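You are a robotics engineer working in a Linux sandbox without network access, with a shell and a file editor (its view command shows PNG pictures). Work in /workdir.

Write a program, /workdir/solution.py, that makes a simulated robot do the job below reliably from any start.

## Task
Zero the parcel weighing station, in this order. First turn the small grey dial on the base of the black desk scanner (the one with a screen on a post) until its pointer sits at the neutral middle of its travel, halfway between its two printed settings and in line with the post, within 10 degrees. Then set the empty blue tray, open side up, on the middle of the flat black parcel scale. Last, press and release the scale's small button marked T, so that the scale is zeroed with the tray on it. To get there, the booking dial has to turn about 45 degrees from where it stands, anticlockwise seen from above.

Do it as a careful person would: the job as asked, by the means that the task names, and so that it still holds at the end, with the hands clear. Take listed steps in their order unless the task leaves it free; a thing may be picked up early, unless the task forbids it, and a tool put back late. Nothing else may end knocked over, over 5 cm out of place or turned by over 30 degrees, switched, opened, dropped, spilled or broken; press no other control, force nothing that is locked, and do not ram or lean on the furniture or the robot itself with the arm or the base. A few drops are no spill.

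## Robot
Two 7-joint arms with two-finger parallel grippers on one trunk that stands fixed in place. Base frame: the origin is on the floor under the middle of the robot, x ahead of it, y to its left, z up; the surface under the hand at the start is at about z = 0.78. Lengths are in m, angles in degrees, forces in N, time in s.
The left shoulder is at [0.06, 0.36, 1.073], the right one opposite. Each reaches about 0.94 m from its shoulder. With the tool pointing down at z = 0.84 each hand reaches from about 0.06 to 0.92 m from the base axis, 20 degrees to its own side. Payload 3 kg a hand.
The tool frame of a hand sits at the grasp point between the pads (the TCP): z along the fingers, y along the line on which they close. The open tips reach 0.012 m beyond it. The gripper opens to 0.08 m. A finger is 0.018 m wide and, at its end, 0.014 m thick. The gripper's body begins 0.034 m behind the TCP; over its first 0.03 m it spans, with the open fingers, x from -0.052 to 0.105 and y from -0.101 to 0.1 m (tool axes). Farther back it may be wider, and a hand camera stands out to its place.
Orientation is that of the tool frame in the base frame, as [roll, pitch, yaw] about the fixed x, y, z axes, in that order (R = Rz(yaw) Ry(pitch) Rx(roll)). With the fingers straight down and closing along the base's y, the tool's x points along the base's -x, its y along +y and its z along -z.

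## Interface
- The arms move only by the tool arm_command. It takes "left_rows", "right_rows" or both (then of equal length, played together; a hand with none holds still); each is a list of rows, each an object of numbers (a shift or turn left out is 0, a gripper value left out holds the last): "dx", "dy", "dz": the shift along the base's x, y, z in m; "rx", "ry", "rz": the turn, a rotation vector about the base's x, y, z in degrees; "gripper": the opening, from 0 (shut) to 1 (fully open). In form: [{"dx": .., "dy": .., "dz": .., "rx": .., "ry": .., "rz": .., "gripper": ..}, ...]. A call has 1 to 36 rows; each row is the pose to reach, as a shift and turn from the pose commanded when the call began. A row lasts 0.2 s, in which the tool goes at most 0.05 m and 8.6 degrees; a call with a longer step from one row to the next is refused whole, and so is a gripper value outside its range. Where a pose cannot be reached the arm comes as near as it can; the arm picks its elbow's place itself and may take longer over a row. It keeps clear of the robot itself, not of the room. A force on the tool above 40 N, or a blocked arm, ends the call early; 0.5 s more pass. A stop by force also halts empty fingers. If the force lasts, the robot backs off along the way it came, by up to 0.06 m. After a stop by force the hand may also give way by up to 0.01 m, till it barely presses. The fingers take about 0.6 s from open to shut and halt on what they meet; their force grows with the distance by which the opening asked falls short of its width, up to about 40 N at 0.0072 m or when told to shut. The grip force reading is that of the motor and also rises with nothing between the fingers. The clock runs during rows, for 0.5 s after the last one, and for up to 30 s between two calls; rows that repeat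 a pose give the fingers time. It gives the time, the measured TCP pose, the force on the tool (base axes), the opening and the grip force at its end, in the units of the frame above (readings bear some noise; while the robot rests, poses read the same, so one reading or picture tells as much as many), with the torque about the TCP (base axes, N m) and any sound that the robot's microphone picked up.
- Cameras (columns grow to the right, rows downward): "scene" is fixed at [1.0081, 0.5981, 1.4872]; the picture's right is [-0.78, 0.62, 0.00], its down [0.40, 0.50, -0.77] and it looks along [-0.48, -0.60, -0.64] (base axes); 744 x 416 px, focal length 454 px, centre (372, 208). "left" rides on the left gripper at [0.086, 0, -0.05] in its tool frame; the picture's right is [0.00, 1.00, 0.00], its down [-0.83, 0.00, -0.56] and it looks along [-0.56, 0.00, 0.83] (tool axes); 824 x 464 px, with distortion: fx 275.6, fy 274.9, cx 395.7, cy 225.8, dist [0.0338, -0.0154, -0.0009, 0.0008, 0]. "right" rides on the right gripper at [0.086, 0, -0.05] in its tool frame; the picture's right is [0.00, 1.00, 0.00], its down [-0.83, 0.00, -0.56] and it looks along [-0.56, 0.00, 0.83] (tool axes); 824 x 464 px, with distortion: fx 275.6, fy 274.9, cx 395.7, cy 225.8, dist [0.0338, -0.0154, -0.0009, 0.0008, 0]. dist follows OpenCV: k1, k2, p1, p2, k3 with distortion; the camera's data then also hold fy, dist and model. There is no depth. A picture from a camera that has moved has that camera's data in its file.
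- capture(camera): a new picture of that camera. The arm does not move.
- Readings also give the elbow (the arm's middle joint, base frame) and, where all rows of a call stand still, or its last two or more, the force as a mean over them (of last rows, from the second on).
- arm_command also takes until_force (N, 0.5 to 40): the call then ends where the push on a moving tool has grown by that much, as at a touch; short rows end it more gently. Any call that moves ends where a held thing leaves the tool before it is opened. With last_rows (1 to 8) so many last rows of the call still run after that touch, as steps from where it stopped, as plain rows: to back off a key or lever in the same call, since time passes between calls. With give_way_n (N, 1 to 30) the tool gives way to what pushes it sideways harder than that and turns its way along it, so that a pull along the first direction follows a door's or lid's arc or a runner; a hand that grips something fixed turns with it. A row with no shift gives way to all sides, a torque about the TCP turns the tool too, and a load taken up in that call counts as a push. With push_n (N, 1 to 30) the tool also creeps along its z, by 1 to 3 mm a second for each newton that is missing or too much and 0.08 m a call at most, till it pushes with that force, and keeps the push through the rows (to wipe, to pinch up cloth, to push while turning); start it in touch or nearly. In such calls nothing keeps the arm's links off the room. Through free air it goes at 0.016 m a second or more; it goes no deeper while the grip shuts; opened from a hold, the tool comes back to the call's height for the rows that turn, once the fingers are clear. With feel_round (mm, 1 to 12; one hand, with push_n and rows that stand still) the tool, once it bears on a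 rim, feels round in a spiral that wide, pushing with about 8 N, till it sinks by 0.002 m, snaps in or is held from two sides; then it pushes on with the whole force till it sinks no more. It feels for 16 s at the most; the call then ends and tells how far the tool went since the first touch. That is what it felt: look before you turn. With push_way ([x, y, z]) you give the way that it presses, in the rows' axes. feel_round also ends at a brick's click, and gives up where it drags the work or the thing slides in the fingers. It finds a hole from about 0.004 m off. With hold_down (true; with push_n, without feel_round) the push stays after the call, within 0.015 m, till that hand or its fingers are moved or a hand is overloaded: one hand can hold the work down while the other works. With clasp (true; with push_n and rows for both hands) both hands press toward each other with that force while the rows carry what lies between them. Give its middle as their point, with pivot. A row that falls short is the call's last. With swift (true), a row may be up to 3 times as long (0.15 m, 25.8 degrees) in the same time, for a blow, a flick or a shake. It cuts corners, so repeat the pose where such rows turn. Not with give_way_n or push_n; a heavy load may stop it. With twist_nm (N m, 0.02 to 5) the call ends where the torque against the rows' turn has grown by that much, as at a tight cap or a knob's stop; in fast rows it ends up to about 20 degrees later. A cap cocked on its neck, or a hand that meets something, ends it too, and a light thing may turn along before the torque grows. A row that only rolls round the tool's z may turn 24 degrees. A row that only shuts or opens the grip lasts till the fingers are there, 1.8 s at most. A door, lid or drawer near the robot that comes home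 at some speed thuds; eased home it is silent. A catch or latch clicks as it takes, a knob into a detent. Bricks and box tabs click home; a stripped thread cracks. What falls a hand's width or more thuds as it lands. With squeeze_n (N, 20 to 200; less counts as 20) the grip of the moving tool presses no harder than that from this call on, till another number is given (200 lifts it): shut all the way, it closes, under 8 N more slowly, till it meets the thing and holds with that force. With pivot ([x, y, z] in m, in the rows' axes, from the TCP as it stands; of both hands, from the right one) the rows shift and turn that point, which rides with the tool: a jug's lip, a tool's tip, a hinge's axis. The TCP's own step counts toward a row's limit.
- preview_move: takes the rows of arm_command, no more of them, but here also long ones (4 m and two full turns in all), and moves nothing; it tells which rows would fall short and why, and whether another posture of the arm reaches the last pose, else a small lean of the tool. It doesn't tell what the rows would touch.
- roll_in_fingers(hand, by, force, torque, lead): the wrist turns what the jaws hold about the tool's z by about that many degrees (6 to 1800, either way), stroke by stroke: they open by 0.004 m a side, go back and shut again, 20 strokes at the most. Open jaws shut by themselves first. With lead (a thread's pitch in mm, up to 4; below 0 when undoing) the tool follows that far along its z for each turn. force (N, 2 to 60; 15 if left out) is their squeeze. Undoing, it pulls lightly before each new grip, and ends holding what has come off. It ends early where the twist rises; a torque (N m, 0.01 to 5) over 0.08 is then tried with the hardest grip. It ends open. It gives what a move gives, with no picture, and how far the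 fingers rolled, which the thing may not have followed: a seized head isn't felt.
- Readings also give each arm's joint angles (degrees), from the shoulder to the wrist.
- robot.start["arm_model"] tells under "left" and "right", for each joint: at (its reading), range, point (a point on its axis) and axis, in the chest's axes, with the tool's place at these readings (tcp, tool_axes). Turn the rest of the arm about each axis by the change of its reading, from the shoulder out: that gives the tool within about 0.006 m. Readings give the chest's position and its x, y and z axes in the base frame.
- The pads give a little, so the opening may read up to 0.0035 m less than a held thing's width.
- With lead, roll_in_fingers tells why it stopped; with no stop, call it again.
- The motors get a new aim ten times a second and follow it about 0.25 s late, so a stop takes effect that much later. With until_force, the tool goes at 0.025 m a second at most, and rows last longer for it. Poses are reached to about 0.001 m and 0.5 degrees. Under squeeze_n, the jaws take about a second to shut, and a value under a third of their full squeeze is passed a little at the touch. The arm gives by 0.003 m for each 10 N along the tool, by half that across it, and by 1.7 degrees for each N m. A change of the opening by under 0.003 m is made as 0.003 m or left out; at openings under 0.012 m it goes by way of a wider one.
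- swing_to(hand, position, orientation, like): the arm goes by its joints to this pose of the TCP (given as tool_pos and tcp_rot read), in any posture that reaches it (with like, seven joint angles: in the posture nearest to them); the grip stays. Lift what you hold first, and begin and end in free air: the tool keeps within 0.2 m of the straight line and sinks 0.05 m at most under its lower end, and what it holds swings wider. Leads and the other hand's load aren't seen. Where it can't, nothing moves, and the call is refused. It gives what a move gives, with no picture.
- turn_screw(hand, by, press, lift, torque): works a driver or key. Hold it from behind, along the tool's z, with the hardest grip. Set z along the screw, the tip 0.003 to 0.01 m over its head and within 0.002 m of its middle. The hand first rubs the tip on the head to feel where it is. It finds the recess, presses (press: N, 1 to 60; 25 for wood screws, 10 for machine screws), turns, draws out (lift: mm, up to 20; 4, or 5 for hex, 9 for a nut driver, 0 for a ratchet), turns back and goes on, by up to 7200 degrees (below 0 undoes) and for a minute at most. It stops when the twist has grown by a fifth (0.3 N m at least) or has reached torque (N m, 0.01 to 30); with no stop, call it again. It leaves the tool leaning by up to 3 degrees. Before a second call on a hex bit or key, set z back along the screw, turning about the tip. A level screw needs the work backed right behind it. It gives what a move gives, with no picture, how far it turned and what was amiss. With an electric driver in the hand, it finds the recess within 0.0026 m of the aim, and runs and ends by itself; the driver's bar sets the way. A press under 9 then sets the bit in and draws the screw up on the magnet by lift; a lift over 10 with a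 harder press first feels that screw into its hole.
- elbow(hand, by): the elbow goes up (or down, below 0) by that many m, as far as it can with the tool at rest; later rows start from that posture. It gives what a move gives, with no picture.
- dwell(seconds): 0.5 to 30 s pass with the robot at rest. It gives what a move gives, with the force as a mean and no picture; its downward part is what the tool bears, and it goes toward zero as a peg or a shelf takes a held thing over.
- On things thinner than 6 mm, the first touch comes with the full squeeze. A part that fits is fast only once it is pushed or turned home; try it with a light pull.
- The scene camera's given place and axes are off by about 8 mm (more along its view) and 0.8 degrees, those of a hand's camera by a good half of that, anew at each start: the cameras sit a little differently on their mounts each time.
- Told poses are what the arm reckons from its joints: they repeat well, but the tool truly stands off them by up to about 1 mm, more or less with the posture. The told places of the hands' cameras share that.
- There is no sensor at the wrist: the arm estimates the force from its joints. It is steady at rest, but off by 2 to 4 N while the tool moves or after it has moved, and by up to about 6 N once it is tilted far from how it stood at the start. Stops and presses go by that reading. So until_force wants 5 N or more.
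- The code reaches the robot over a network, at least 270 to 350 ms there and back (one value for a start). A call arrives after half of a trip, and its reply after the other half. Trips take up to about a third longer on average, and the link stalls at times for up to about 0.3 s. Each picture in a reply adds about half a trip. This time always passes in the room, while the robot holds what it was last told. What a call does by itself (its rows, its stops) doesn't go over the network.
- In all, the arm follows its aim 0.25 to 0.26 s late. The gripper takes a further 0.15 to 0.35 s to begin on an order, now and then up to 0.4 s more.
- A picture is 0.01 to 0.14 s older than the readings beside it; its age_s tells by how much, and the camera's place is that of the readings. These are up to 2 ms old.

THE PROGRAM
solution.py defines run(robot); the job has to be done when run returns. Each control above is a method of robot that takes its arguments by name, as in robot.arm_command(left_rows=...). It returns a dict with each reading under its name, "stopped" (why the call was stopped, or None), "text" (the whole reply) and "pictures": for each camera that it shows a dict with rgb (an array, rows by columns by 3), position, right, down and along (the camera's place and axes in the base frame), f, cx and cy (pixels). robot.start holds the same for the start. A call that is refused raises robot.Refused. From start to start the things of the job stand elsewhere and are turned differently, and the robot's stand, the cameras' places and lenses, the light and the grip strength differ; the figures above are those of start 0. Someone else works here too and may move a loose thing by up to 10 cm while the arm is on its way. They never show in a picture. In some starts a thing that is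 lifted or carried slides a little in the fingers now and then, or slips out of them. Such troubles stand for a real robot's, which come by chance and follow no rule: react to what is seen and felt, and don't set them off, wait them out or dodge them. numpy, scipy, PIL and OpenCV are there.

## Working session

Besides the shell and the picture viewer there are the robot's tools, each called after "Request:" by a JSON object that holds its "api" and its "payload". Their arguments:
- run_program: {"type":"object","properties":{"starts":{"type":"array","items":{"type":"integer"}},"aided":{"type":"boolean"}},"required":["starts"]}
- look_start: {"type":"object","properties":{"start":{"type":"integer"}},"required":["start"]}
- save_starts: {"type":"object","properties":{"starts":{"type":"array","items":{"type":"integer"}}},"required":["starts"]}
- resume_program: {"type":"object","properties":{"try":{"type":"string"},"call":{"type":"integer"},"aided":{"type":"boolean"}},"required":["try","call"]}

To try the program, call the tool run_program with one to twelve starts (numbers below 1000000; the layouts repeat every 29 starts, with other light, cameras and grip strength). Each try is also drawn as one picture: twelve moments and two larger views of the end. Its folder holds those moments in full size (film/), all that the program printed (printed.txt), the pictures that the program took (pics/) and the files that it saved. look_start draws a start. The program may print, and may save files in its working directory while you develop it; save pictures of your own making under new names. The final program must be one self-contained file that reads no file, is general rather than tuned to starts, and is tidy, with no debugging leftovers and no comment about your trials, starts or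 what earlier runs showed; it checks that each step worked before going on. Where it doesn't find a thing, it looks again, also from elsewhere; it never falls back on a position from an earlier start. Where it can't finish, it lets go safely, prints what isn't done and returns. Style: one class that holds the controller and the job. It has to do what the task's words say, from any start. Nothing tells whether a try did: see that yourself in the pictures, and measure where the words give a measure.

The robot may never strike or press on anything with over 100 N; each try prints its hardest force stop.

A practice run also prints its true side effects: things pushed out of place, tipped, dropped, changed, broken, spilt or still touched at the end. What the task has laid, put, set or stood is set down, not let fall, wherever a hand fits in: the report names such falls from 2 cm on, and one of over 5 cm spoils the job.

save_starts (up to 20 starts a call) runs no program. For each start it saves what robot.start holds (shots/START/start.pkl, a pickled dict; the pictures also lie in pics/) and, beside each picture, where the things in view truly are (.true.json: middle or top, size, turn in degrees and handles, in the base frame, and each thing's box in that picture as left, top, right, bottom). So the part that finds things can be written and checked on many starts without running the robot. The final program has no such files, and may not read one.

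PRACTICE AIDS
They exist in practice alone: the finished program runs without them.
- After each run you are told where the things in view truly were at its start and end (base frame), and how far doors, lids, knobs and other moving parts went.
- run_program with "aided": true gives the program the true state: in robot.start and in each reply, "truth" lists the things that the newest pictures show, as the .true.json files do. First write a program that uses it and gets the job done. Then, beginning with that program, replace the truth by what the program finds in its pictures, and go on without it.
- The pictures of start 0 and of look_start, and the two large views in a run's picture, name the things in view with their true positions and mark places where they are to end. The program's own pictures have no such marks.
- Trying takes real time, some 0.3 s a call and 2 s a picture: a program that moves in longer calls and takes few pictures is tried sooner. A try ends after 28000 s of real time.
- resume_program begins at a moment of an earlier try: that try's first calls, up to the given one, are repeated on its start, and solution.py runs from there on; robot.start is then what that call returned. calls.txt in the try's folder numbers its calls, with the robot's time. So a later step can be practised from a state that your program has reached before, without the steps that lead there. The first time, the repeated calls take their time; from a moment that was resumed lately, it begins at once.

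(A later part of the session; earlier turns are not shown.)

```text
truly, at the end (base frame, m): booking dial middle [0.965, 0.18, 0.819], turned to 1.3 degrees (shut -45.0, open 45.0); weighing tray middle [0.739, 0.179, 0.823], turned 90.0 degrees; parcel scale pan top [0.738, 0.18, 0.808], turned -90.0 degrees; parcel scale tare button middle [0.605, 0.099, 0.809], slid to -0.0 (shut 0.0, open 0.002); parcel scale middle [0.72, 0.18, 0.794], turned -90.0 degrees; rubber stamp middle [0.72, -0.03, 0.819], turned -90.0 degrees; delivery card middle [0.58, -0.06, 0.78], turned -90.0 degrees; stained parcel middle [0.39, 0.0, 0.832], turned -90.0 degrees; mailing bag middle [0.615, 0.441, 0.793], turned -164.0 degrees; printer power switch middle [0.897, -0.02, 0.859], turned to -12.0 degrees (shut -12.0, open 12.0); desk scanner middle [0.889, 0.18, 1.032], turned -90.0 degrees; ink pad middle [0.693, -0.16, 0.787], turned -90.0 degrees; clear key middle [0.975, 0.085, 0.813], slid to -0.0 (shut 0.0, open 0.003); print key middle [0.898, -0.1, 0.858], slid to -0.0 (shut 0.0, open 0.003); scanner power switch middle [0.975, 0.275, 0.814], turned to -12.0 degrees (shut -12.0, open 12.0); ink pad lid middle [0.766, -0.16, 0.784], turned to 178.0 degrees (shut 0.0, open 178.0)
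truly, parts that move: booking dial turns from -45 (shut) to 45 (open) degrees: 45 at the start, 1.3 to 45 on the way, 1.3 at the end; parcel scale tare button slides from 0 (shut) to 2 (open) mm: -0 at the start, -0 to 1.6 on the way, -0 at the end; ink pad lid turns from 0 (shut) to 178 (open) degrees: 178 at the start, 178 to 178 on the way, 178 at the end; print key slides from 0 (shut) to 3 (open) mm: -0 at the start, -0 to -0 on the way, -0 at the end; printer power switch turns from -12 (shut) to 12 (open) degrees: -12 at the start, -12 to -12 on the way, -12 at the end; scanner power switch turns from -12 (shut) to 12 (open) degrees: -12 at the start, -12 to -12 on the way, -12 at the end; clear key slides from 0 (shut) to 3 (open) mm: -0 at the start, -0 to -0 on the way, -0 at the end; printer lid latch slides from 0 (shut) to 6 (open) mm: -0 at the start, -0 to -0 on the way, -0 at the end
The dial's pointer is -1.5 degrees from its middle.
The tray has moved.
The tray is 2 mm from the middle of the scale, and the display reads 0 g.

start 159: the program ran to its end; ended at 123 s after 72 calls; force stops 0; side effects: none; picture: runs/034_start159/film.png
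truly, at the start (base frame, m): booking dial middle [0.915, 0.18, 0.819], turned to 45.0 degrees (shut -45.0, open 45.0); weighing tray middle [0.331, -0.214, 0.795], turned -100.0 degrees; parcel scale pan top [0.688, 0.18, 0.808], turned -90.0 degrees; parcel scale tare button middle [0.555, 0.099, 0.809], slid to -0.0 (shut 0.0, open 0.002); ink pad middle [0.643, -0.16, 0.787], turned -90.0 degrees; rubber stamp middle [0.67, -0.03, 0.819], turned -90.0 degrees; delivery card middle [0.53, -0.06, 0.78], turned -90.0 degrees; ink pad lid middle [0.716, -0.16, 0.784], turned to 178.0 degrees (shut 0.0, open 178.0); mailing bag middle [0.565, 0.441, 0.793], turned -164.0 degrees; parcel scale middle [0.67, 0.18, 0.794], turned -90.0 degrees; print key middle [0.848, -0.1, 0.858], slid to -0.0 (shut 0.0, open 0.003); printer power switch middle [0.847, -0.02, 0.859], turned to -12.0 degrees (shut -12.0, open 12.0); stained parcel middle [0.34, 0.0, 0.832], turned -90.0 degrees; printer lid latch middle [0.883, -0.105, 0.864], slid to -0.0 (shut 0.0, open 0.006); scanner trigger middle [0.909, -0.25, 0.885], slid to -0.0 (shut 0.0, open 0.004); hand scanner middle [0.911, -0.25, 0.866], turned -90.0 degrees
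truly, at the end (base frame, m): booking dial middle [0.915, 0.18, 0.819], turned to -1.8 degrees (shut -45.0, open 45.0); weighing tray middle [0.689, 0.18, 0.823], turned -90.0 degrees; parcel scale pan top [0.688, 0.18, 0.808], turned -90.0 degrees; parcel scale tare button middle [0.555, 0.099, 0.809], slid to -0.0 (shut 0.0, open 0.002); parcel scale middle [0.67, 0.18, 0.794], turned -90.0 degrees; rubber stamp middle [0.67, -0.03, 0.819], turned -90.0 degrees; delivery card middle [0.53, -0.06, 0.78], turned -90.0 degrees; stained parcel middle [0.34, 0.0, 0.832], turned -90.0 degrees; mailing bag middle [0.565, 0.441, 0.793], turned -164.0 degrees; printer power switch middle [0.847, -0.02, 0.859], turned to -12.0 degrees (shut -12.0, open 12.0); desk scanner middle [0.839, 0.18, 1.032], turned -90.0 degrees; ink pad middle [0.643, -0.16, 0.787], turned -90.0 degrees; clear key middle [0.925, 0.085, 0.813], slid to -0.0 (shut 0.0, open 0.003); print key middle [0.848, -0.1, 0.858], slid to -0.0 (shut 0.0, open 0.003); scanner power switch middle [0.925, 0.275, 0.814], turned to -12.0 degrees (shut -12.0, open 12.0); ink pad lid middle [0.716, -0.16, 0.784], turned to 178.0 degrees (shut 0.0, open 178.0)
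truly, parts that move: booking dial turns from -45 (shut) to 45 (open) degrees: 45 at the start, -1.8 to 45 on the way, -1.8 at the end; parcel scale tare button slides from 0 (shut) to 2 (open) mm: -0 at the start, -0 to 1.6 on the way, -0 at the end; ink pad lid turns from 0 (shut) to 178 (open) degrees: 178 at the start, 178 to 178 on the way, 178 at the end; print key slides from 0 (shut) to 3 (open) mm: -0 at the start, -0 to -0 on the way, -0 at the end; printer power switch turns from -12 (shut) to 12 (open) degrees: -12 at the start, -12 to -12 on the way, -12 at the end; printer lid latch slides from 0 (shut) to 6 (open) mm: -0 at the start, -0 to -0 on the way, -0 at the end; scanner trigger slides from 0 (shut) to 4 (open) mm: -0 at the start, -0 to -0 on the way, -0 at the end; scanner power switch turns from -12 (shut) to 12 (open) degrees: -12 at the start, -12 to -12 on the way, -12 at the end
The dial's pointer is 2.1 degrees from its middle.
The tray is 2 mm from the middle of the scale, and the display reads 0 g.

start 160: the program ran to its end; ended at 127 s after 71 calls; force stops 0; side effects: none; picture: runs/034_start160/film.png
truly, at the start (base frame, m): booking dial middle [0.915, 0.23, 0.819], turned to 45.0 degrees (shut -45.0, open 45.0); weighing tray middle [0.395, -0.23, 0.795], turned -2.0 degrees; parcel scale pan top [0.688, 0.23, 0.808], turned -90.0 degrees; parcel scale tare button middle [0.555, 0.149, 0.809], slid to -0.0 (shut 0.0, open 0.002); ink pad middle [0.643, -0.11, 0.787], turned -90.0 degrees; delivery card middle [0.53, -0.01, 0.78], turned -90.0 degrees; rubber stamp middle [0.67, 0.02, 0.819], turned -90.0 degrees; stained parcel middle [0.34, 0.05, 0.832], turned -90.0 degrees; ink pad lid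 middle [0.716, -0.11, 0.784], turned to 178.0 degrees (shut 0.0, open 178.0); parcel scale middle [0.67, 0.23, 0.794], turned -90.0 degrees; mailing bag middle [0.565, 0.491, 0.793], turned -164.0 degrees; print key middle [0.848, -0.05, 0.858], slid to -0.0 (shut 0.0, open 0.003)
truly, at the end (base frame, m): booking dial middle [0.915, 0.23, 0.819], turned to -0.0 degrees (shut -45.0, open 45.0); weighing tray middle [0.687, 0.23, 0.823], turned -90.0 degrees; parcel scale pan top [0.688, 0.23, 0.808], turned -90.0 degrees; parcel scale tare button middle [0.555, 0.149, 0.809], slid to -0.0 (shut 0.0, open 0.002); parcel scale middle [0.67, 0.23, 0.794], turned -90.0 degrees; rubber stamp middle [0.67, 0.02, 0.819], turned -90.0 degrees; delivery card middle [0.53, -0.01, 0.78], turned -90.0 degrees; stained parcel middle [0.34, 0.05, 0.832], turned -90.0 degrees; mailing bag middle [0.565, 0.491, 0.793], turned -164.0 degrees; printer power switch middle [0.847, 0.03, 0.859], turned to -12.0 degrees (shut -12.0, open 12.0); desk scanner middle [0.839, 0.23, 1.032], turned -90.0 degrees; ink pad middle [0.643, -0.11, 0.787], turned -90.0 degrees; clear key middle [0.925, 0.135, 0.813], slid to -0.0 (shut 0.0, open 0.003); print key middle [0.848, -0.05, 0.858], slid to -0.0 (shut 0.0, open 0.003); ink pad lid middle [0.716, -0.11, 0.784], turned to 178.0 degrees (shut 0.0, open 178.0); label printer middle [0.896, -0.01, 0.82], turned -90.0 degrees
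truly, parts that move: booking dial turns from -45 (shut) to 45 (open) degrees: 45 at the start, -0 to 45 on the way, -0 at the end; parcel scale tare button slides from 0 (shut) to 2 (open) mm: -0 at the start, -0 to 1.5 on the way, -0 at the end; ink pad lid turns from 0 (shut) to 178 (open) degrees: 178 at the start, 178 to 178 on the way, 178 at the end; print key slides from 0 (shut) to 3 (open) mm: -0 at the start, -0 to -0 on the way, -0 at the end; printer power switch turns from -12 (shut) to 12 (open) degrees: -12 at the start, -12 to -12 on the way, -12 at the end; clear key slides from 0 (shut) to 3 (open) mm: -0 at the start, -0 to -0 on the way, -0 at the end; scanner power switch turns from -12 (shut) to 12 (open) degrees: -12 at the start, -12 to -12 on the way, -12 at the end; printer lid latch slides from 0 (shut) to 6 (open) mm: -0 at the start, -0 to -0 on the way, -0 at the end
The dial's pointer is -0.2 degrees from its middle.
The tray is 3 mm from the middle of the scale, and the display reads 0 g.

start 161: the program ran to its end; ended at 127 s after 71 calls; force stops 0; side effects: none; picture: runs/034_start161/film.png
truly, at the start (base frame, m): booking dial middle [0.915, 0.23, 0.819], turned to 45.0 degrees (shut -45.0, open 45.0); weighing tray middle [0.308, -0.186, 0.795], turned 150.0 degrees; parcel scale pan top [0.688, 0.23, 0.808], turned -90.0 degrees; parcel scale tare button middle [0.555, 0.149, 0.809], slid to -0.0 (shut 0.0, open 0.002); mailing bag middle [0.565, 0.491, 0.793], turned -164.0 degrees; parcel scale middle [0.67, 0.23, 0.794], turned -90.0 degrees; delivery card middle [0.53, -0.01, 0.78], turned -90.0 degrees; ink pad middle [0.644, -0.11, 0.787], turned -90.0 degrees; stained parcel middle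 [0.34, 0.05, 0.832], turned -90.0 degrees; rubber stamp middle [0.67, 0.02, 0.819], turned -90.0 degrees; ink pad lid middle [0.716, -0.11, 0.784], turned to 178.0 degrees (shut 0.0, open 178.0)
truly, at the end (base frame, m): booking dial middle [0.915, 0.23, 0.819], turned to 1.2 degrees (shut -45.0, open 45.0); weighing tray middle [0.688, 0.228, 0.823], turned 90.0 degrees; parcel scale pan top [0.688, 0.23, 0.808], turned -90.0 degrees; parcel scale tare button middle [0.555, 0.149, 0.809], slid to -0.0 (shut 0.0, open 0.002); parcel scale middle [0.67, 0.23, 0.794], turned -90.0 degrees; rubber stamp middle [0.67, 0.02, 0.819], turned -90.0 degrees; delivery card middle [0.53, -0.01, 0.78], turned -90.0 degrees; stained parcel middle [0.34, 0.05, 0.832], turned -90.0 degrees; mailing bag middle [0.565, 0.491, 0.793], turned -164.0 degrees; printer power switch middle [0.847, 0.03, 0.859], turned to -12.0 degrees (shut -12.0, open 12.0); desk scanner middle [0.839, 0.23, 1.032], turned -90.0 degrees; ink pad middle [0.644, -0.11, 0.787], turned -90.0 degrees; clear key middle [0.925, 0.135, 0.813], slid to -0.0 (shut 0.0, open 0.003); print key middle [0.848, -0.05, 0.858], slid to -0.0 (shut 0.0, open 0.003); scanner power switch middle [0.924, 0.325, 0.814], turned to -12.0 degrees (shut -12.0, open 12.0); ink pad lid middle [0.716, -0.11, 0.784], turned to 178.0 degrees (shut 0.0, open 178.0)
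truly, parts that move: booking dial turns from -45 (shut) to 45 (open) degrees: 45 at the start, 1.2 to 45 on the way, 1.2 at the end; parcel scale tare button slides from 0 (shut) to 2 (open) mm: -0 at the start, -0 to 1.6 on the way, -0 at the end; ink pad lid turns from 0 (shut) to 178 (open) degrees: 178 at the start, 178 to 178 on the way, 178 at the end; printer power switch turns from -12 (shut) to 12 (open) degrees: -12 at the start, -12 to -12 on the way, -12 at the end; print key slides from 0 (shut) to 3 (open) mm: -0 at the start, -0 to -0 on the way, -0 at the end; clear key slides from 0 (shut) to 3 (open) mm: -0 at the start, -0 to -0 on the way, -0 at the end; scanner power switch turns from -12 (shut) to 12 (open) degrees: -12 at the start, -12 to -12 on the way, -12 at the end; printer lid latch slides from 0 (shut) to 6 (open) mm: -0 at the start, -0 to -0 on the way, -0 at the end
The dial's pointer is -1.0 degrees from its middle.
The tray is 4 mm from the middle of the scale, and the display reads 0 g.

start 162: the program ran to its end; ended at 125 s after 72 calls; force stops 0; side effects: none; picture: runs/034_start162/film.png
truly, at the start (base frame, m): booking dial middle [0.915, 0.23, 0.819], turned to 45.0 degrees (shut -45.0, open 45.0); weighing tray middle [0.297, -0.223, 0.795], turned -3.0 degrees; parcel scale pan top [0.688, 0.23, 0.808], turned -90.0 degrees; parcel scale tare button middle [0.555, 0.149, 0.809], slid to -0.0 (shut 0.0, open 0.002); parcel scale middle [0.67, 0.23, 0.794], turned -90.0 degrees; print key middle [0.848, -0.05, 0.858], slid to -0.0 (shut 0.0, open 0.003); mailing bag middle [0.565, 0.491, 0.793], turned -164.0 degrees; ink pad middle [0.643, -0.11, 0.787], turned -90.0 degrees; printer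 lid latch middle [0.883, -0.055, 0.864], slid to -0.0 (shut 0.0, open 0.006); rubber stamp middle [0.67, 0.02, 0.819], turned -90.0 degrees; ink pad lid middle [0.716, -0.11, 0.784], turned to 178.0 degrees (shut 0.0, open 178.0); printer power switch middle [0.847, 0.03, 0.859], turned to -12.0 degrees (shut -12.0, open 12.0); scanner trigger middle [0.909, -0.2, 0.885], slid to -0.0 (shut 0.0, open 0.004); desk scanner middle [0.839, 0.23, 1.032], turned -90.0 degrees; hand scanner middle [0.911, -0.2, 0.866], turned -90.0 degrees; delivery card middle [0.53, -0.01, 0.78], turned -90.0 degrees
truly, at the end (base frame, m): booking dial middle [0.915, 0.23, 0.819], turned to 0.6 degrees (shut -45.0, open 45.0); weighing tray middle [0.686, 0.235, 0.823], turned 91.0 degrees; parcel scale pan top [0.688, 0.23, 0.808], turned -90.0 degrees; parcel scale tare button middle [0.555, 0.149, 0.809], slid to -0.0 (shut 0.0, open 0.002); parcel scale middle [0.67, 0.23, 0.794], turned -90.0 degrees; rubber stamp middle [0.67, 0.02, 0.819], turned -90.0 degrees; delivery card middle [0.53, -0.01, 0.78], turned -90.0 degrees; stained parcel middle [0.34, 0.05, 0.832], turned -90.0 degrees; mailing bag middle [0.565, 0.491, 0.793], turned -164.0 degrees; printer power switch middle [0.847, 0.03, 0.859], turned to -12.0 degrees (shut -12.0, open 12.0); desk scanner middle [0.839, 0.23, 1.032], turned -90.0 degrees; ink pad middle [0.643, -0.11, 0.787], turned -90.0 degrees; clear key middle [0.925, 0.135, 0.813], slid to -0.0 (shut 0.0, open 0.003); print key middle [0.848, -0.05, 0.858], slid to -0.0 (shut 0.0, open 0.003); ink pad lid middle [0.716, -0.11, 0.784], turned to 178.0 degrees (shut 0.0, open 178.0); mailing bag middle [0.829, 0.482, 0.796], turned -104.0 degrees
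truly, parts that move: booking dial turns from -45 (shut) to 45 (open) degrees: 45 at the start, 0.6 to 45 on the way, 0.6 at the end; parcel scale tare button slides from 0 (shut) to 2 (open) mm: -0 at the start, -0 to 1.5 on the way, -0 at the end; print key slides from 0 (shut) to 3 (open) mm: -0 at the start, -0 to -0 on the way, -0 at the end; printer lid latch slides from 0 (shut) to 6 (open) mm: -0 at the start, -0 to -0 on the way, -0 at the end; ink pad lid turns from 0 (shut) to 178 (open) degrees: 178 at the start, 178 to 178 on the way, 178 at the end; printer power switch turns from -12 (shut) to 12 (open) degrees: -12 at the start, -12 to -12 on the way, -12 at the end; scanner trigger slides from 0 (shut) to 4 (open) mm: -0 at the start, -0 to -0 on the way, -0 at the end; clear key slides from 0 (shut) to 3 (open) mm: -0 at the start, -0 to -0 on the way, -0 at the end
The dial's pointer is -0.1 degrees from its middle.
The tray is 6 mm from the middle of the scale, and the display reads 0 g.

start 163: the program ran to its end; ended at 149 s after 78 calls; force stops 0; side effects: none; picture: runs/034_start163/film.png
truly, at the start (base frame, m): booking dial middle [0.915, 0.18, 0.819], turned to 45.0 degrees (shut -45.0, open 45.0); weighing tray middle [0.289, -0.24, 0.795], turned -171.0 degrees; parcel scale pan top [0.688, 0.18, 0.808], turned -90.0 degrees; parcel scale tare button middle [0.555, 0.099, 0.809], slid to -0.0 (shut 0.0, open 0.002); parcel scale middle [0.67, 0.18, 0.794], turned -90.0 degrees; mailing bag middle [0.565, 0.441, 0.793], turned -164.0 degrees; ink pad middle [0.643, -0.16, 0.787], turned -90.0 degrees; delivery card middle [0.53, -0.06, 0.78], turned -90.0 degrees; rubber stamp middle [0.67, -0.03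, 0.819], turned -90.0 degrees; stained parcel middle [0.34, 0.0, 0.832], turned -90.0 degrees; ink pad lid middle [0.716, -0.16, 0.784], turned to 178.0 degrees (shut 0.0, open 178.0)
truly, at the end (base frame, m): booking dial middle [0.915, 0.18, 0.819], turned to 0.7 degrees (shut -45.0, open 45.0); weighing tray middle [0.688, 0.181, 0.823], turned 90.0 degrees; parcel scale pan top [0.688, 0.18, 0.808], turned -90.0 degrees; parcel scale tare button middle [0.555, 0.099, 0.809], slid to -0.0 (shut 0.0, open 0.002); parcel scale middle [0.67, 0.18, 0.794], turned -90.0 degrees; rubber stamp middle [0.67, -0.03, 0.819], turned -90.0 degrees; delivery card middle [0.53, -0.06, 0.78], turned -90.0 degrees; stained parcel middle [0.34, 0.0, 0.832], turned -90.0 degrees; mailing bag middle [0.565, 0.441, 0.793], turned -164.0 degrees; printer power switch middle [0.847, -0.02, 0.859], turned to -12.0 degrees (shut -12.0, open 12.0); desk scanner middle [0.839, 0.18, 1.032], turned -90.0 degrees; ink pad middle [0.643, -0.16, 0.787], turned -90.0 degrees; clear key middle [0.925, 0.085, 0.813], slid to -0.0 (shut 0.0, open 0.003); print key middle [0.848, -0.1, 0.858], slid to -0.0 (shut 0.0, open 0.003); ink pad lid middle [0.716, -0.16, 0.784], turned to 178.0 degrees (shut 0.0, open 178.0); label printer middle [0.896, -0.06, 0.82], turned -90.0 degrees
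truly, parts that move: booking dial turns from -45 (shut) to 45 (open) degrees: 45 at the start, 0.7 to 45 on the way, 0.7 at the end; parcel scale tare button slides from 0 (shut) to 2 (open) mm: -0 at the start, -0 to 1.5 on the way, -0 at the end; ink pad lid turns from 0 (shut) to 178 (open) degrees: 178 at the start, 178 to 178 on the way, 178 at the end; printer power switch turns from -12 (shut) to 12 (open) degrees: -12 at the start, -12 to -12 on the way, -12 at the end; scanner power switch turns from -12 (shut) to 12 (open) degrees: -12 at the start, -12 to -12 on the way, -12 at the end; clear key slides from 0 (shut) to 3 (open) mm: -0 at the start, -0 to -0 on the way, -0 at the end; print key slides from 0 (shut) to 3 (open) mm: -0 at the start, -0 to -0 on the way, -0 at the end; printer lid latch slides from 0 (shut) to 6 (open) mm: -0 at the start, -0 to -0 on the way, -0 at the end
The dial's pointer is 0.2 degrees from its middle.
The tray has moved.
The tray is 2 mm from the middle of the scale, and the display reads 0 g.

start 164: the program ran to its end; ended at 122 s after 70 calls; force stops 0; side effects: none; picture: runs/034_start164/film.png
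truly, at the start (base frame, m): booking dial middle [0.915, 0.18, 0.819], turned to 45.0 degrees (shut -45.0, open 45.0); weighing tray middle [0.37, -0.234, 0.795], turned 175.0 degrees; parcel scale pan top [0.688, 0.18, 0.808], turned -90.0 degrees; parcel scale tare button middle [0.555, 0.099, 0.809], slid to -0.0 (shut 0.0, open 0.002); ink pad middle [0.643, -0.16, 0.787], turned -90.0 degrees; ink pad lid middle [0.716, -0.16, 0.784], turned to 178.0 degrees (shut 0.0, open 178.0); scanner trigger middle [0.909, -0.25, 0.885], slid to -0.0 (shut 0.0, open 0.004); print key middle [0.848, -0.1, 0.858], slid to -0.0 (shut 0.0, open 0.003); hand scanner middle [0.911, -0.25, 0.866], turned -90.0 degrees; printer lid latch middle [0.883, -0.105, 0.864], slid to -0.0 (shut 0.0, open 0.006); rubber stamp middle [0.67, -0.03, 0.819], turned -90.0 degrees; printer power switch middle [0.847, -0.02, 0.859], turned to -12.0 degrees (shut -12.0, open 12.0); delivery card middle [0.53, -0.06, 0.78], turned -90.0 degrees; label printer middle [0.896, -0.06, 0.82], turned -90.0 degrees; printer lid middle [0.951, -0.06, 0.868], turned to 0.0 degrees (shut 0.0, open 105.0); label roll middle [0.94, -0.06, 0.828], turned 0.0 degrees
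truly, at the end (base frame, m): booking dial middle [0.915, 0.18, 0.819], turned to -1.3 degrees (shut -45.0, open 45.0); weighing tray middle [0.688, 0.182, 0.823], turned 90.0 degrees; parcel scale pan top [0.688, 0.18, 0.808], turned -90.0 degrees; parcel scale tare button middle [0.555, 0.099, 0.809], slid to -0.0 (shut 0.0, open 0.002); parcel scale middle [0.67, 0.18, 0.794], turned -90.0 degrees; rubber stamp middle [0.67, -0.03, 0.819], turned -90.0 degrees; delivery card middle [0.53, -0.06, 0.78], turned -90.0 degrees; stained parcel middle [0.34, 0.0, 0.832], turned -90.0 degrees; mailing bag middle [0.565, 0.441, 0.793], turned -164.0 degrees; printer power switch middle [0.847, -0.02, 0.859], turned to -12.0 degrees (shut -12.0, open 12.0); desk scanner middle [0.839, 0.18, 1.032], turned -90.0 degrees; ink pad middle [0.643, -0.16, 0.787], turned -90.0 degrees; clear key middle [0.925, 0.085, 0.813], slid to -0.0 (shut 0.0, open 0.003); print key middle [0.848, -0.1, 0.858], slid to -0.0 (shut 0.0, open 0.003); ink pad lid middle [0.716, -0.16, 0.784], turned to 178.0 degrees (shut 0.0, open 178.0); scanner power switch middle [0.925, 0.275, 0.814], turned to -12.0 degrees (shut -12.0, open 12.0)
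truly, parts that move: booking dial turns from -45 (shut) to 45 (open) degrees: 45 at the start, -1.4 to 45 on the way, -1.3 at the end; parcel scale tare button slides from 0 (shut) to 2 (open) mm: -0 at the start, -0 to 1.5 on the way, -0 at the end; ink pad lid turns from 0 (shut) to 178 (open) degrees: 178 at the start, 178 to 178 on the way, 178 at the end; scanner trigger slides from 0 (shut) to 4 (open) mm: -0 at the start, -0 to -0 on the way, -0 at the end; print key slides from 0 (shut) to 3 (open) mm: -0 at the start, -0 to -0 on the way, -0 at the end; printer lid latch slides from 0 (shut) to 6 (open) mm: -0 at the start, -0 to -0 on the way, -0 at the end; printer power switch turns from -12 (shut) to 12 (open) degrees: -12 at the start, -12 to -12 on the way, -12 at the end; printer lid turns from 0 (shut) to 105 (open) degrees: 0 at the start, 0 to 0 on the way, 0 at the end
The dial's pointer is 1.1 degrees from its middle.
The tray is 2 mm from the middle of the scale, and the display reads 0 g.

start 165: the program ran to its end; ended at 123 s after 71 calls; force stops 0; side effects: none; picture: runs/034_start165/film.png
truly, at the start (base frame, m): booking dial middle [0.915, 0.18, 0.819], turned to 45.0 degrees (shut -45.0, open 45.0); weighing tray middle [0.344, -0.225, 0.795], turned -87.0 degrees; parcel scale pan top [0.688, 0.18, 0.808], turned -90.0 degrees; parcel scale tare button middle [0.555, 0.099, 0.809], slid to -0.0 (shut 0.0, open 0.002); ink pad middle [0.643, -0.16, 0.787], turned -90.0 degrees; mailing bag middle [0.565, 0.441, 0.793], turned -164.0 degrees; rubber stamp middle [0.67, -0.03, 0.819], turned -90.0 degrees; ink pad lid middle [0.716, -0.16, 0.784], turned to 178.0 degrees (shut 0.0, open 178.0);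 delivery card middle [0.53, -0.06, 0.78], turned -90.0 degrees; print key middle [0.848, -0.1, 0.858], slid to -0.0 (shut 0.0, open 0.003); parcel scale middle [0.67, 0.18, 0.794], turned -90.0 degrees; printer lid latch middle [0.883, -0.105, 0.864], slid to -0.0 (shut 0.0, open 0.006); scanner trigger middle [0.909, -0.25, 0.885], slid to -0.0 (shut 0.0, open 0.004); printer power switch middle [0.847, -0.02, 0.859], turned to -12.0 degrees (shut -12.0, open 12.0); hand scanner middle [0.911, -0.25, 0.866], turned -90.0 degrees; stained parcel middle [0.34, 0.0, 0.832], turned -90.0 degrees
truly, at the end (base frame, m): booking dial middle [0.915, 0.18, 0.819], turned to 1.5 degrees (shut -45.0, open 45.0); weighing tray middle [0.688, 0.18, 0.823], turned -90.0 degrees; parcel scale pan top [0.688, 0.18, 0.808], turned -90.0 degrees; parcel scale tare button middle [0.555, 0.099, 0.809], slid to -0.0 (shut 0.0, open 0.002); parcel scale middle [0.67, 0.18, 0.794], turned -90.0 degrees; rubber stamp middle [0.67, -0.03, 0.819], turned -90.0 degrees; delivery card middle [0.53, -0.06, 0.78], turned -90.0 degrees; stained parcel middle [0.34, 0.0, 0.832], turned -90.0 degrees; mailing bag middle [0.565, 0.441, 0.793], turned -164.0 degrees; desk scanner middle [0.839, 0.18, 1.032], turned -90.0 degrees; ink pad middle [0.643, -0.16, 0.787], turned -90.0 degrees; clear key middle [0.925, 0.085, 0.813], slid to -0.0 (shut 0.0, open 0.003); print key middle [0.848, -0.1, 0.858], slid to -0.0 (shut 0.0, open 0.003); ink pad lid middle [0.716, -0.16, 0.784], turned to 178.0 degrees (shut 0.0, open 178.0); scanner power switch middle [0.925, 0.275, 0.814], turned to -12.0 degrees (shut -12.0, open 12.0); label printer middle [0.896, -0.06, 0.82], turned -90.0 degrees
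truly, parts that move: booking dial turns from -45 (shut) to 45 (open) degrees: 45 at the start, 1.5 to 45 on the way, 1.5 at the end; parcel scale tare button slides from 0 (shut) to 2 (open) mm: -0 at the start, -0 to 1.4 on the way, -0 at the end; ink pad lid turns from 0 (shut) to 178 (open) degrees: 178 at the start, 178 to 178 on the way, 178 at the end; print key slides from 0 (shut) to 3 (open) mm: -0 at the start, -0 to -0 on the way, -0 at the end; printer lid latch slides from 0 (shut) to 6 (open) mm: -0 at the start, -0 to -0 on the way, -0 at the end; scanner trigger slides from 0 (shut) to 4 (open) mm: -0 at the start, -0 to -0 on the way, -0 at the end; printer power switch turns from -12 (shut) to 12 (open) degrees: -12 at the start, -12 to -12 on the way, -12 at the end; scanner power switch turns from -12 (shut) to 12 (open) degrees: -12 at the start, -12 to -12 on the way, -12 at the end
The dial's pointer is -1.7 degrees from its middle.
The tray is 2 mm from the middle of the scale, and the display reads 0 g.

start 166: the program ran to its end; ended at 127 s after 71 calls; force stops 0; side effects: none; picture: runs/034_start166/film.png
truly, at the start (base frame, m): booking dial middle [0.965, 0.23, 0.819], turned to 45.0 degrees (shut -45.0, open 45.0); weighing tray middle [0.335, -0.172, 0.795], turned -175.0 degrees; parcel scale pan top [0.738, 0.23, 0.808], turned -90.0 degrees; parcel scale tare button middle [0.605, 0.149, 0.809], slid to -0.0 (shut 0.0, open 0.002); ink pad middle [0.693, -0.11, 0.787], turned -90.0 degrees; delivery card middle [0.58, -0.01, 0.78], turned -90.0 degrees; stained parcel middle [0.39, 0.05, 0.832], turned -90.0 degrees; mailing bag middle [0.615, 0.491, 0.793], turned -164.0 degrees; parcel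 scale middle [0.72, 0.23, 0.794], turned -90.0 degrees; rubber stamp middle [0.72, 0.02, 0.819], turned -90.0 degrees; ink pad lid middle [0.766, -0.11, 0.784], turned to 178.0 degrees (shut 0.0, open 178.0); print key middle [0.898, -0.05, 0.858], slid to -0.0 (shut 0.0, open 0.003)
truly, at the end (base frame, m): booking dial middle [0.965, 0.23, 0.819], turned to 1.9 degrees (shut -45.0, open 45.0); weighing tray middle [0.745, 0.229, 0.823], turned 90.0 degrees; parcel scale pan top [0.738, 0.23, 0.808], turned -90.0 degrees; parcel scale tare button middle [0.605, 0.149, 0.809], slid to -0.0 (shut 0.0, open 0.002); parcel scale middle [0.72, 0.23, 0.794], turned -90.0 degrees; rubber stamp middle [0.72, 0.02, 0.819], turned -90.0 degrees; delivery card middle [0.58, -0.01, 0.78], turned -90.0 degrees; stained parcel middle [0.39, 0.05, 0.832], turned -90.0 degrees; mailing bag middle [0.615, 0.491, 0.793], turned -164.0 degrees; printer power switch middle [0.897, 0.03, 0.859], turned to -12.0 degrees (shut -12.0, open 12.0); desk scanner middle [0.889, 0.23, 1.032], turned -90.0 degrees; ink pad middle [0.693, -0.11, 0.787], turned -90.0 degrees; clear key middle [0.975, 0.135, 0.813], slid to -0.0 (shut 0.0, open 0.003); print key middle [0.898, -0.05, 0.858], slid to -0.0 (shut 0.0, open 0.003); scanner power switch middle [0.975, 0.325, 0.814], turned to -12.0 degrees (shut -12.0, open 12.0); ink pad lid middle [0.766, -0.11, 0.784], turned to 178.0 degrees (shut 0.0, open 178.0)
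truly, parts that move: booking dial turns from -45 (shut) to 45 (open) degrees: 45 at the start, 1.9 to 45 on the way, 1.9 at the end; parcel scale tare button slides from 0 (shut) to 2 (open) mm: -0 at the start, -0 to 1.6 on the way, -0 at the end; ink pad lid turns from 0 (shut) to 178 (open) degrees: 178 at the start, 178 to 178 on the way, 178 at the end; print key slides from 0 (shut) to 3 (open) mm: -0 at the start, -0 to -0 on the way, -0 at the end; printer power switch turns from -12 (shut) to 12 (open) degrees: -12 at the start, -12 to -12 on the way, -12 at the end; scanner power switch turns from -12 (shut) to 12 (open) degrees: -12 at the start, -12 to -12 on the way, -12 at the end; clear key slides from 0 (shut) to 3 (open) mm: -0 at the start, -0 to -0 on the way, -0 at the end; printer lid latch slides from 0 (shut) to 6 (open) mm: -0 at the start, -0 to -0 on the way, -0 at the end
The dial's pointer is -2.4 degrees from its middle.
The tray is 6 mm from the middle of the scale, and the display reads 0 g.
```

```bash
cd /workdir && python - <<'E'
from PIL import Image, ImageDraw
import glob
W,H=330,186
im=Image.new("RGB",(W*4,H*5))
fs=[sorted(glob.glob(f"runs/034_start{s}/pics/*_left.png"))[-1] for s in range(155,167)]
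for s in (158,163):
    a=sorted(glob.glob(f"runs/034_start{s}/pics/*_left.png"))
    fs+=a[11:15]
for i,f in enumerate(fs):
    p=Image.open(f).convert("RGB")
    if i<12: p=p.crop((170,130,170+495,130+279))
    p=p.resize((W,H))
    ImageDraw.Draw(p).text((4,4),f[9:].replace("/pics",""),fill=(255,255,0))
    im.paste(p,((i%4)*W,(i//4)*H))
im.save("dev/m034.png")
E
md5sum solution.py runs/034_start166/solution.py; grep -nE "open\(|truth|trial|debug|np\.save|np\.load" solution.py; wc -l solution.py
```

```text
03cb5159aea7c8e1d3d6d1b5c4113c46  solution.py
03cb5159aea7c8e1d3d6d1b5c4113c46  runs/034_start166/solution.py
642 solution.py
```

View /workdir/dev/m034.png

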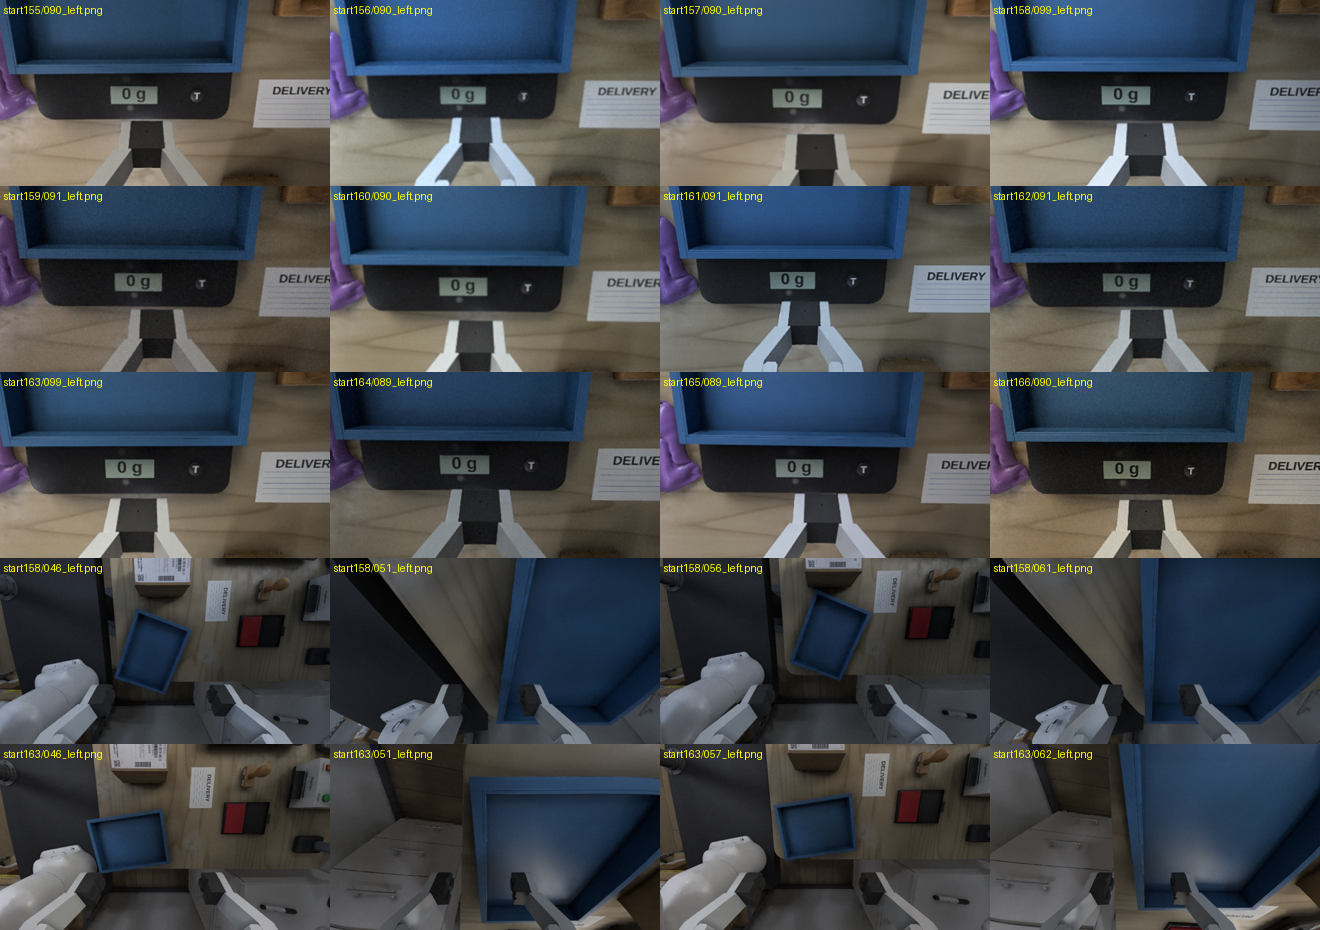

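Request:
{"api": "run_program", "payload": {"starts": [1207,8841,33019,90210,141421,271828,314159,555123,618033,707106,866025,987001]}}

```text
start 1207: the program ran to its end; ended at 127 s after 71 calls; force stops 0; side effects: none; picture: runs/035_start1207/film.png
truly, at the start (base frame, m): booking dial middle [0.915, 0.18, 0.819], turned to 45.0 degrees (shut -45.0, open 45.0); weighing tray middle [0.289, -0.24, 0.795], turned -171.0 degrees; parcel scale pan top [0.688, 0.18, 0.808], turned -90.0 degrees; parcel scale tare button middle [0.555, 0.099, 0.809], slid to -0.0 (shut 0.0, open 0.002); delivery card middle [0.53, -0.06, 0.78], turned -90.0 degrees; rubber stamp middle [0.67, -0.03, 0.819], turned -90.0 degrees; parcel scale middle [0.67, 0.18, 0.794], turned -90.0 degrees; ink pad middle [0.644, -0.16, 0.787], turned -90.0 degrees; mailing bag middle [0.565, 0.441, 0.793], turned -164.0 degrees; ink pad lid middle [0.716, -0.16, 0.784], turned to 178.0 degrees (shut 0.0, open 178.0); stained parcel middle [0.34, 0.0, 0.832], turned -90.0 degrees; desk scanner middle [0.839, 0.18, 1.032], turned -90.0 degrees; print key middle [0.848, -0.1, 0.858], slid to -0.0 (shut 0.0, open 0.003); printer power switch middle [0.847, -0.02, 0.859], turned to -12.0 degrees (shut -12.0, open 12.0); printer lid latch middle [0.883, -0.105, 0.864], slid to -0.0 (shut 0.0, open 0.006); mailing bag middle [0.829, 0.433, 0.796], turned -104.0 degrees
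truly, at the end (base frame, m): booking dial middle [0.915, 0.18, 0.819], turned to 1.7 degrees (shut -45.0, open 45.0); weighing tray middle [0.687, 0.181, 0.823], turned 90.0 degrees; parcel scale pan top [0.688, 0.18, 0.808], turned -90.0 degrees; parcel scale tare button middle [0.555, 0.099, 0.809], slid to -0.0 (shut 0.0, open 0.002); parcel scale middle [0.67, 0.18, 0.794], turned -90.0 degrees; rubber stamp middle [0.67, -0.03, 0.819], turned -90.0 degrees; delivery card middle [0.53, -0.06, 0.78], turned -90.0 degrees; stained parcel middle [0.34, 0.0, 0.832], turned -90.0 degrees; mailing bag middle [0.565, 0.441, 0.793], turned -164.0 degrees; printer power switch middle [0.847, -0.02, 0.859], turned to -12.0 degrees (shut -12.0, open 12.0); desk scanner middle [0.839, 0.18, 1.032], turned -90.0 degrees; ink pad middle [0.644, -0.16, 0.787], turned -90.0 degrees; clear key middle [0.925, 0.085, 0.813], slid to -0.0 (shut 0.0, open 0.003); print key middle [0.848, -0.1, 0.858], slid to -0.0 (shut 0.0, open 0.003); scanner power switch middle [0.924, 0.275, 0.814], turned to -12.0 degrees (shut -12.0, open 12.0); ink pad lid middle [0.716, -0.16, 0.784], turned to 178.0 degrees (shut 0.0, open 178.0)
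truly, parts that move: booking dial turns from -45 (shut) to 45 (open) degrees: 45 at the start, 1.7 to 45 on the way, 1.7 at the end; parcel scale tare button slides from 0 (shut) to 2 (open) mm: -0 at the start, -0 to 1.5 on the way, -0 at the end; ink pad lid turns from 0 (shut) to 178 (open) degrees: 178 at the start, 178 to 178 on the way, 178 at the end; print key slides from 0 (shut) to 3 (open) mm: -0 at the start, -0 to -0 on the way, -0 at the end; printer power switch turns from -12 (shut) to 12 (open) degrees: -12 at the start, -12 to -12 on the way, -12 at the end; printer lid latch slides from 0 (shut) to 6 (open) mm: -0 at the start, -0 to -0 on the way, -0 at the end; scanner power switch turns from -12 (shut) to 12 (open) degrees: -12 at the start, -12 to -12 on the way, -12 at the end; clear key slides from 0 (shut) to 3 (open) mm: -0 at the start, -0 to -0 on the way, -0 at the end
The dial's pointer is -2.1 degrees from its middle.
The tray is 3 mm from the middle of the scale, and the display reads 0 g.

start 8841: the program ran to its end; ended at 126 s after 70 calls; force stops 0; side effects: none; picture: runs/035_start8841/film.png
truly, at the start (base frame, m): booking dial middle [0.965, 0.18, 0.819], turned to 45.0 degrees (shut -45.0, open 45.0); weighing tray middle [0.335, -0.194, 0.795], turned -164.0 degrees; parcel scale pan top [0.738, 0.18, 0.808], turned -90.0 degrees; parcel scale tare button middle [0.605, 0.099, 0.809], slid to -0.0 (shut 0.0, open 0.002); delivery card middle [0.58, -0.06, 0.78], turned -90.0 degrees; ink pad middle [0.694, -0.16, 0.787], turned -90.0 degrees; mailing bag middle [0.615, 0.441, 0.793], turned -164.0 degrees; stained parcel middle [0.39, 0.0, 0.832], turned -90.0 degrees; rubber stamp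 middle [0.72, -0.03, 0.819], turned -90.0 degrees; ink pad lid middle [0.766, -0.16, 0.784], turned to 178.0 degrees (shut 0.0, open 178.0); parcel scale middle [0.72, 0.18, 0.794], turned -90.0 degrees; print key middle [0.898, -0.1, 0.858], slid to -0.0 (shut 0.0, open 0.003); printer power switch middle [0.897, -0.02, 0.859], turned to -12.0 degrees (shut -12.0, open 12.0)
truly, at the end (base frame, m): booking dial middle [0.965, 0.18, 0.819], turned to 0.8 degrees (shut -45.0, open 45.0); weighing tray middle [0.745, 0.18, 0.823], turned 90.0 degrees; parcel scale pan top [0.738, 0.18, 0.808], turned -90.0 degrees; parcel scale tare button middle [0.605, 0.099, 0.809], slid to -0.0 (shut 0.0, open 0.002); parcel scale middle [0.72, 0.18, 0.794], turned -90.0 degrees; rubber stamp middle [0.72, -0.03, 0.819], turned -90.0 degrees; delivery card middle [0.58, -0.06, 0.78], turned -90.0 degrees; stained parcel middle [0.39, 0.0, 0.832], turned -90.0 degrees; mailing bag middle [0.615, 0.441, 0.793], turned -164.0 degrees; printer power switch middle [0.897, -0.02, 0.859], turned to -12.0 degrees (shut -12.0, open 12.0); desk scanner middle [0.889, 0.18, 1.032], turned -90.0 degrees; ink pad middle [0.694, -0.16, 0.787], turned -90.0 degrees; clear key middle [0.975, 0.085, 0.813], slid to -0.0 (shut 0.0, open 0.003); print key middle [0.898, -0.1, 0.858], slid to -0.0 (shut 0.0, open 0.003); scanner power switch middle [0.975, 0.275, 0.814], turned to -12.0 degrees (shut -12.0, open 12.0); ink pad lid middle [0.766, -0.16, 0.784], turned to 178.0 degrees (shut 0.0, open 178.0)
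truly, parts that move: booking dial turns from -45 (shut) to 45 (open) degrees: 45 at the start, 0.8 to 45 on the way, 0.8 at the end; parcel scale tare button slides from 0 (shut) to 2 (open) mm: -0 at the start, -0 to 1.6 on the way, -0 at the end; ink pad lid turns from 0 (shut) to 178 (open) degrees: 178 at the start, 178 to 178 on the way, 178 at the end; print key slides from 0 (shut) to 3 (open) mm: -0 at the start, -0 to -0 on the way, -0 at the end; printer power switch turns from -12 (shut) to 12 (open) degrees: -12 at the start, -12 to -12 on the way, -12 at the end; scanner power switch turns from -12 (shut) to 12 (open) degrees: -12 at the start, -12 to -12 on the way, -12 at the end; clear key slides from 0 (shut) to 3 (open) mm: -0 at the start, -0 to -0 on the way, -0 at the end; printer lid latch slides from 0 (shut) to 6 (open) mm: -0 at the start, -0 to -0 on the way, -0 at the end
The dial's pointer is -0.4 degrees from its middle.
The tray is 5 mm from the middle of the scale, and the display reads 0 g.

start 33019: the program ran to its end; ended at 127 s after 72 calls; force stops 0; side effects: none; picture: runs/035_start33019/film.png
truly, at the start (base frame, m): booking dial middle [0.915, 0.23, 0.819], turned to 45.0 degrees (shut -45.0, open 45.0); weighing tray middle [0.297, -0.223, 0.795], turned -3.0 degrees; parcel scale pan top [0.688, 0.23, 0.808], turned -90.0 degrees; parcel scale tare button middle [0.555, 0.149, 0.809], slid to -0.0 (shut 0.0, open 0.002); parcel scale middle [0.67, 0.23, 0.794], turned -90.0 degrees; ink pad middle [0.643, -0.11, 0.787], turned -90.0 degrees; mailing bag middle [0.565, 0.491, 0.793], turned -164.0 degrees; rubber stamp middle [0.67, 0.02, 0.819], turned -90.0 degrees; delivery card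 middle [0.53, -0.01, 0.78], turned -90.0 degrees; ink pad lid middle [0.716, -0.11, 0.784], turned to 178.0 degrees (shut 0.0, open 178.0); print key middle [0.848, -0.05, 0.858], slid to -0.0 (shut 0.0, open 0.003); printer power switch middle [0.847, 0.03, 0.859], turned to -12.0 degrees (shut -12.0, open 12.0); stained parcel middle [0.34, 0.05, 0.832], turned -90.0 degrees; printer lid latch middle [0.883, -0.055, 0.864], slid to -0.0 (shut 0.0, open 0.006); scanner trigger middle [0.909, -0.2, 0.885], slid to -0.0 (shut 0.0, open 0.004); hand scanner middle [0.911, -0.2, 0.866], turned -90.0 degrees
truly, at the end (base frame, m): booking dial middle [0.915, 0.23, 0.819], turned to 0.4 degrees (shut -45.0, open 45.0); weighing tray middle [0.687, 0.227, 0.823], turned -90.0 degrees; parcel scale pan top [0.688, 0.23, 0.808], turned -90.0 degrees; parcel scale tare button middle [0.555, 0.149, 0.809], slid to -0.0 (shut 0.0, open 0.002); parcel scale middle [0.67, 0.23, 0.794], turned -90.0 degrees; rubber stamp middle [0.67, 0.02, 0.819], turned -90.0 degrees; delivery card middle [0.53, -0.01, 0.78], turned -90.0 degrees; stained parcel middle [0.34, 0.05, 0.832], turned -90.0 degrees; mailing bag middle [0.565, 0.491, 0.793], turned -164.0 degrees; printer power switch middle [0.847, 0.03, 0.859], turned to -12.0 degrees (shut -12.0, open 12.0); desk scanner middle [0.839, 0.23, 1.032], turned -90.0 degrees; ink pad middle [0.643, -0.11, 0.787], turned -90.0 degrees; clear key middle [0.925, 0.135, 0.813], slid to -0.0 (shut 0.0, open 0.003); print key middle [0.848, -0.05, 0.858], slid to -0.0 (shut 0.0, open 0.003); ink pad lid middle [0.716, -0.11, 0.784], turned to 178.0 degrees (shut 0.0, open 178.0); scanner power switch middle [0.925, 0.325, 0.814], turned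 to -12.0 degrees (shut -12.0, open 12.0)
truly, parts that move: booking dial turns from -45 (shut) to 45 (open) degrees: 45 at the start, 0.4 to 45 on the way, 0.4 at the end; parcel scale tare button slides from 0 (shut) to 2 (open) mm: -0 at the start, -0 to 1.6 on the way, -0 at the end; ink pad lid turns from 0 (shut) to 178 (open) degrees: 178 at the start, 178 to 178 on the way, 178 at the end; print key slides from 0 (shut) to 3 (open) mm: -0 at the start, -0 to -0 on the way, -0 at the end; printer power switch turns from -12 (shut) to 12 (open) degrees: -12 at the start, -12 to -12 on the way, -12 at the end; printer lid latch slides from 0 (shut) to 6 (open) mm: -0 at the start, -0 to -0 on the way, -0 at the end; scanner trigger slides from 0 (shut) to 4 (open) mm: -0 at the start, -0 to -0 on the way, -0 at the end; clear key slides from 0 (shut) to 3 (open) mm: -0 at the start, -0 to -0 on the way, -0 at the end
The dial's pointer is -0.5 degrees from its middle.
The tray is 4 mm from the middle of the scale, and the display reads 0 g.

start 90210: the program ran to its end; ended at 122 s after 71 calls; force stops 0; side effects: none; picture: runs/035_start90210/film.png
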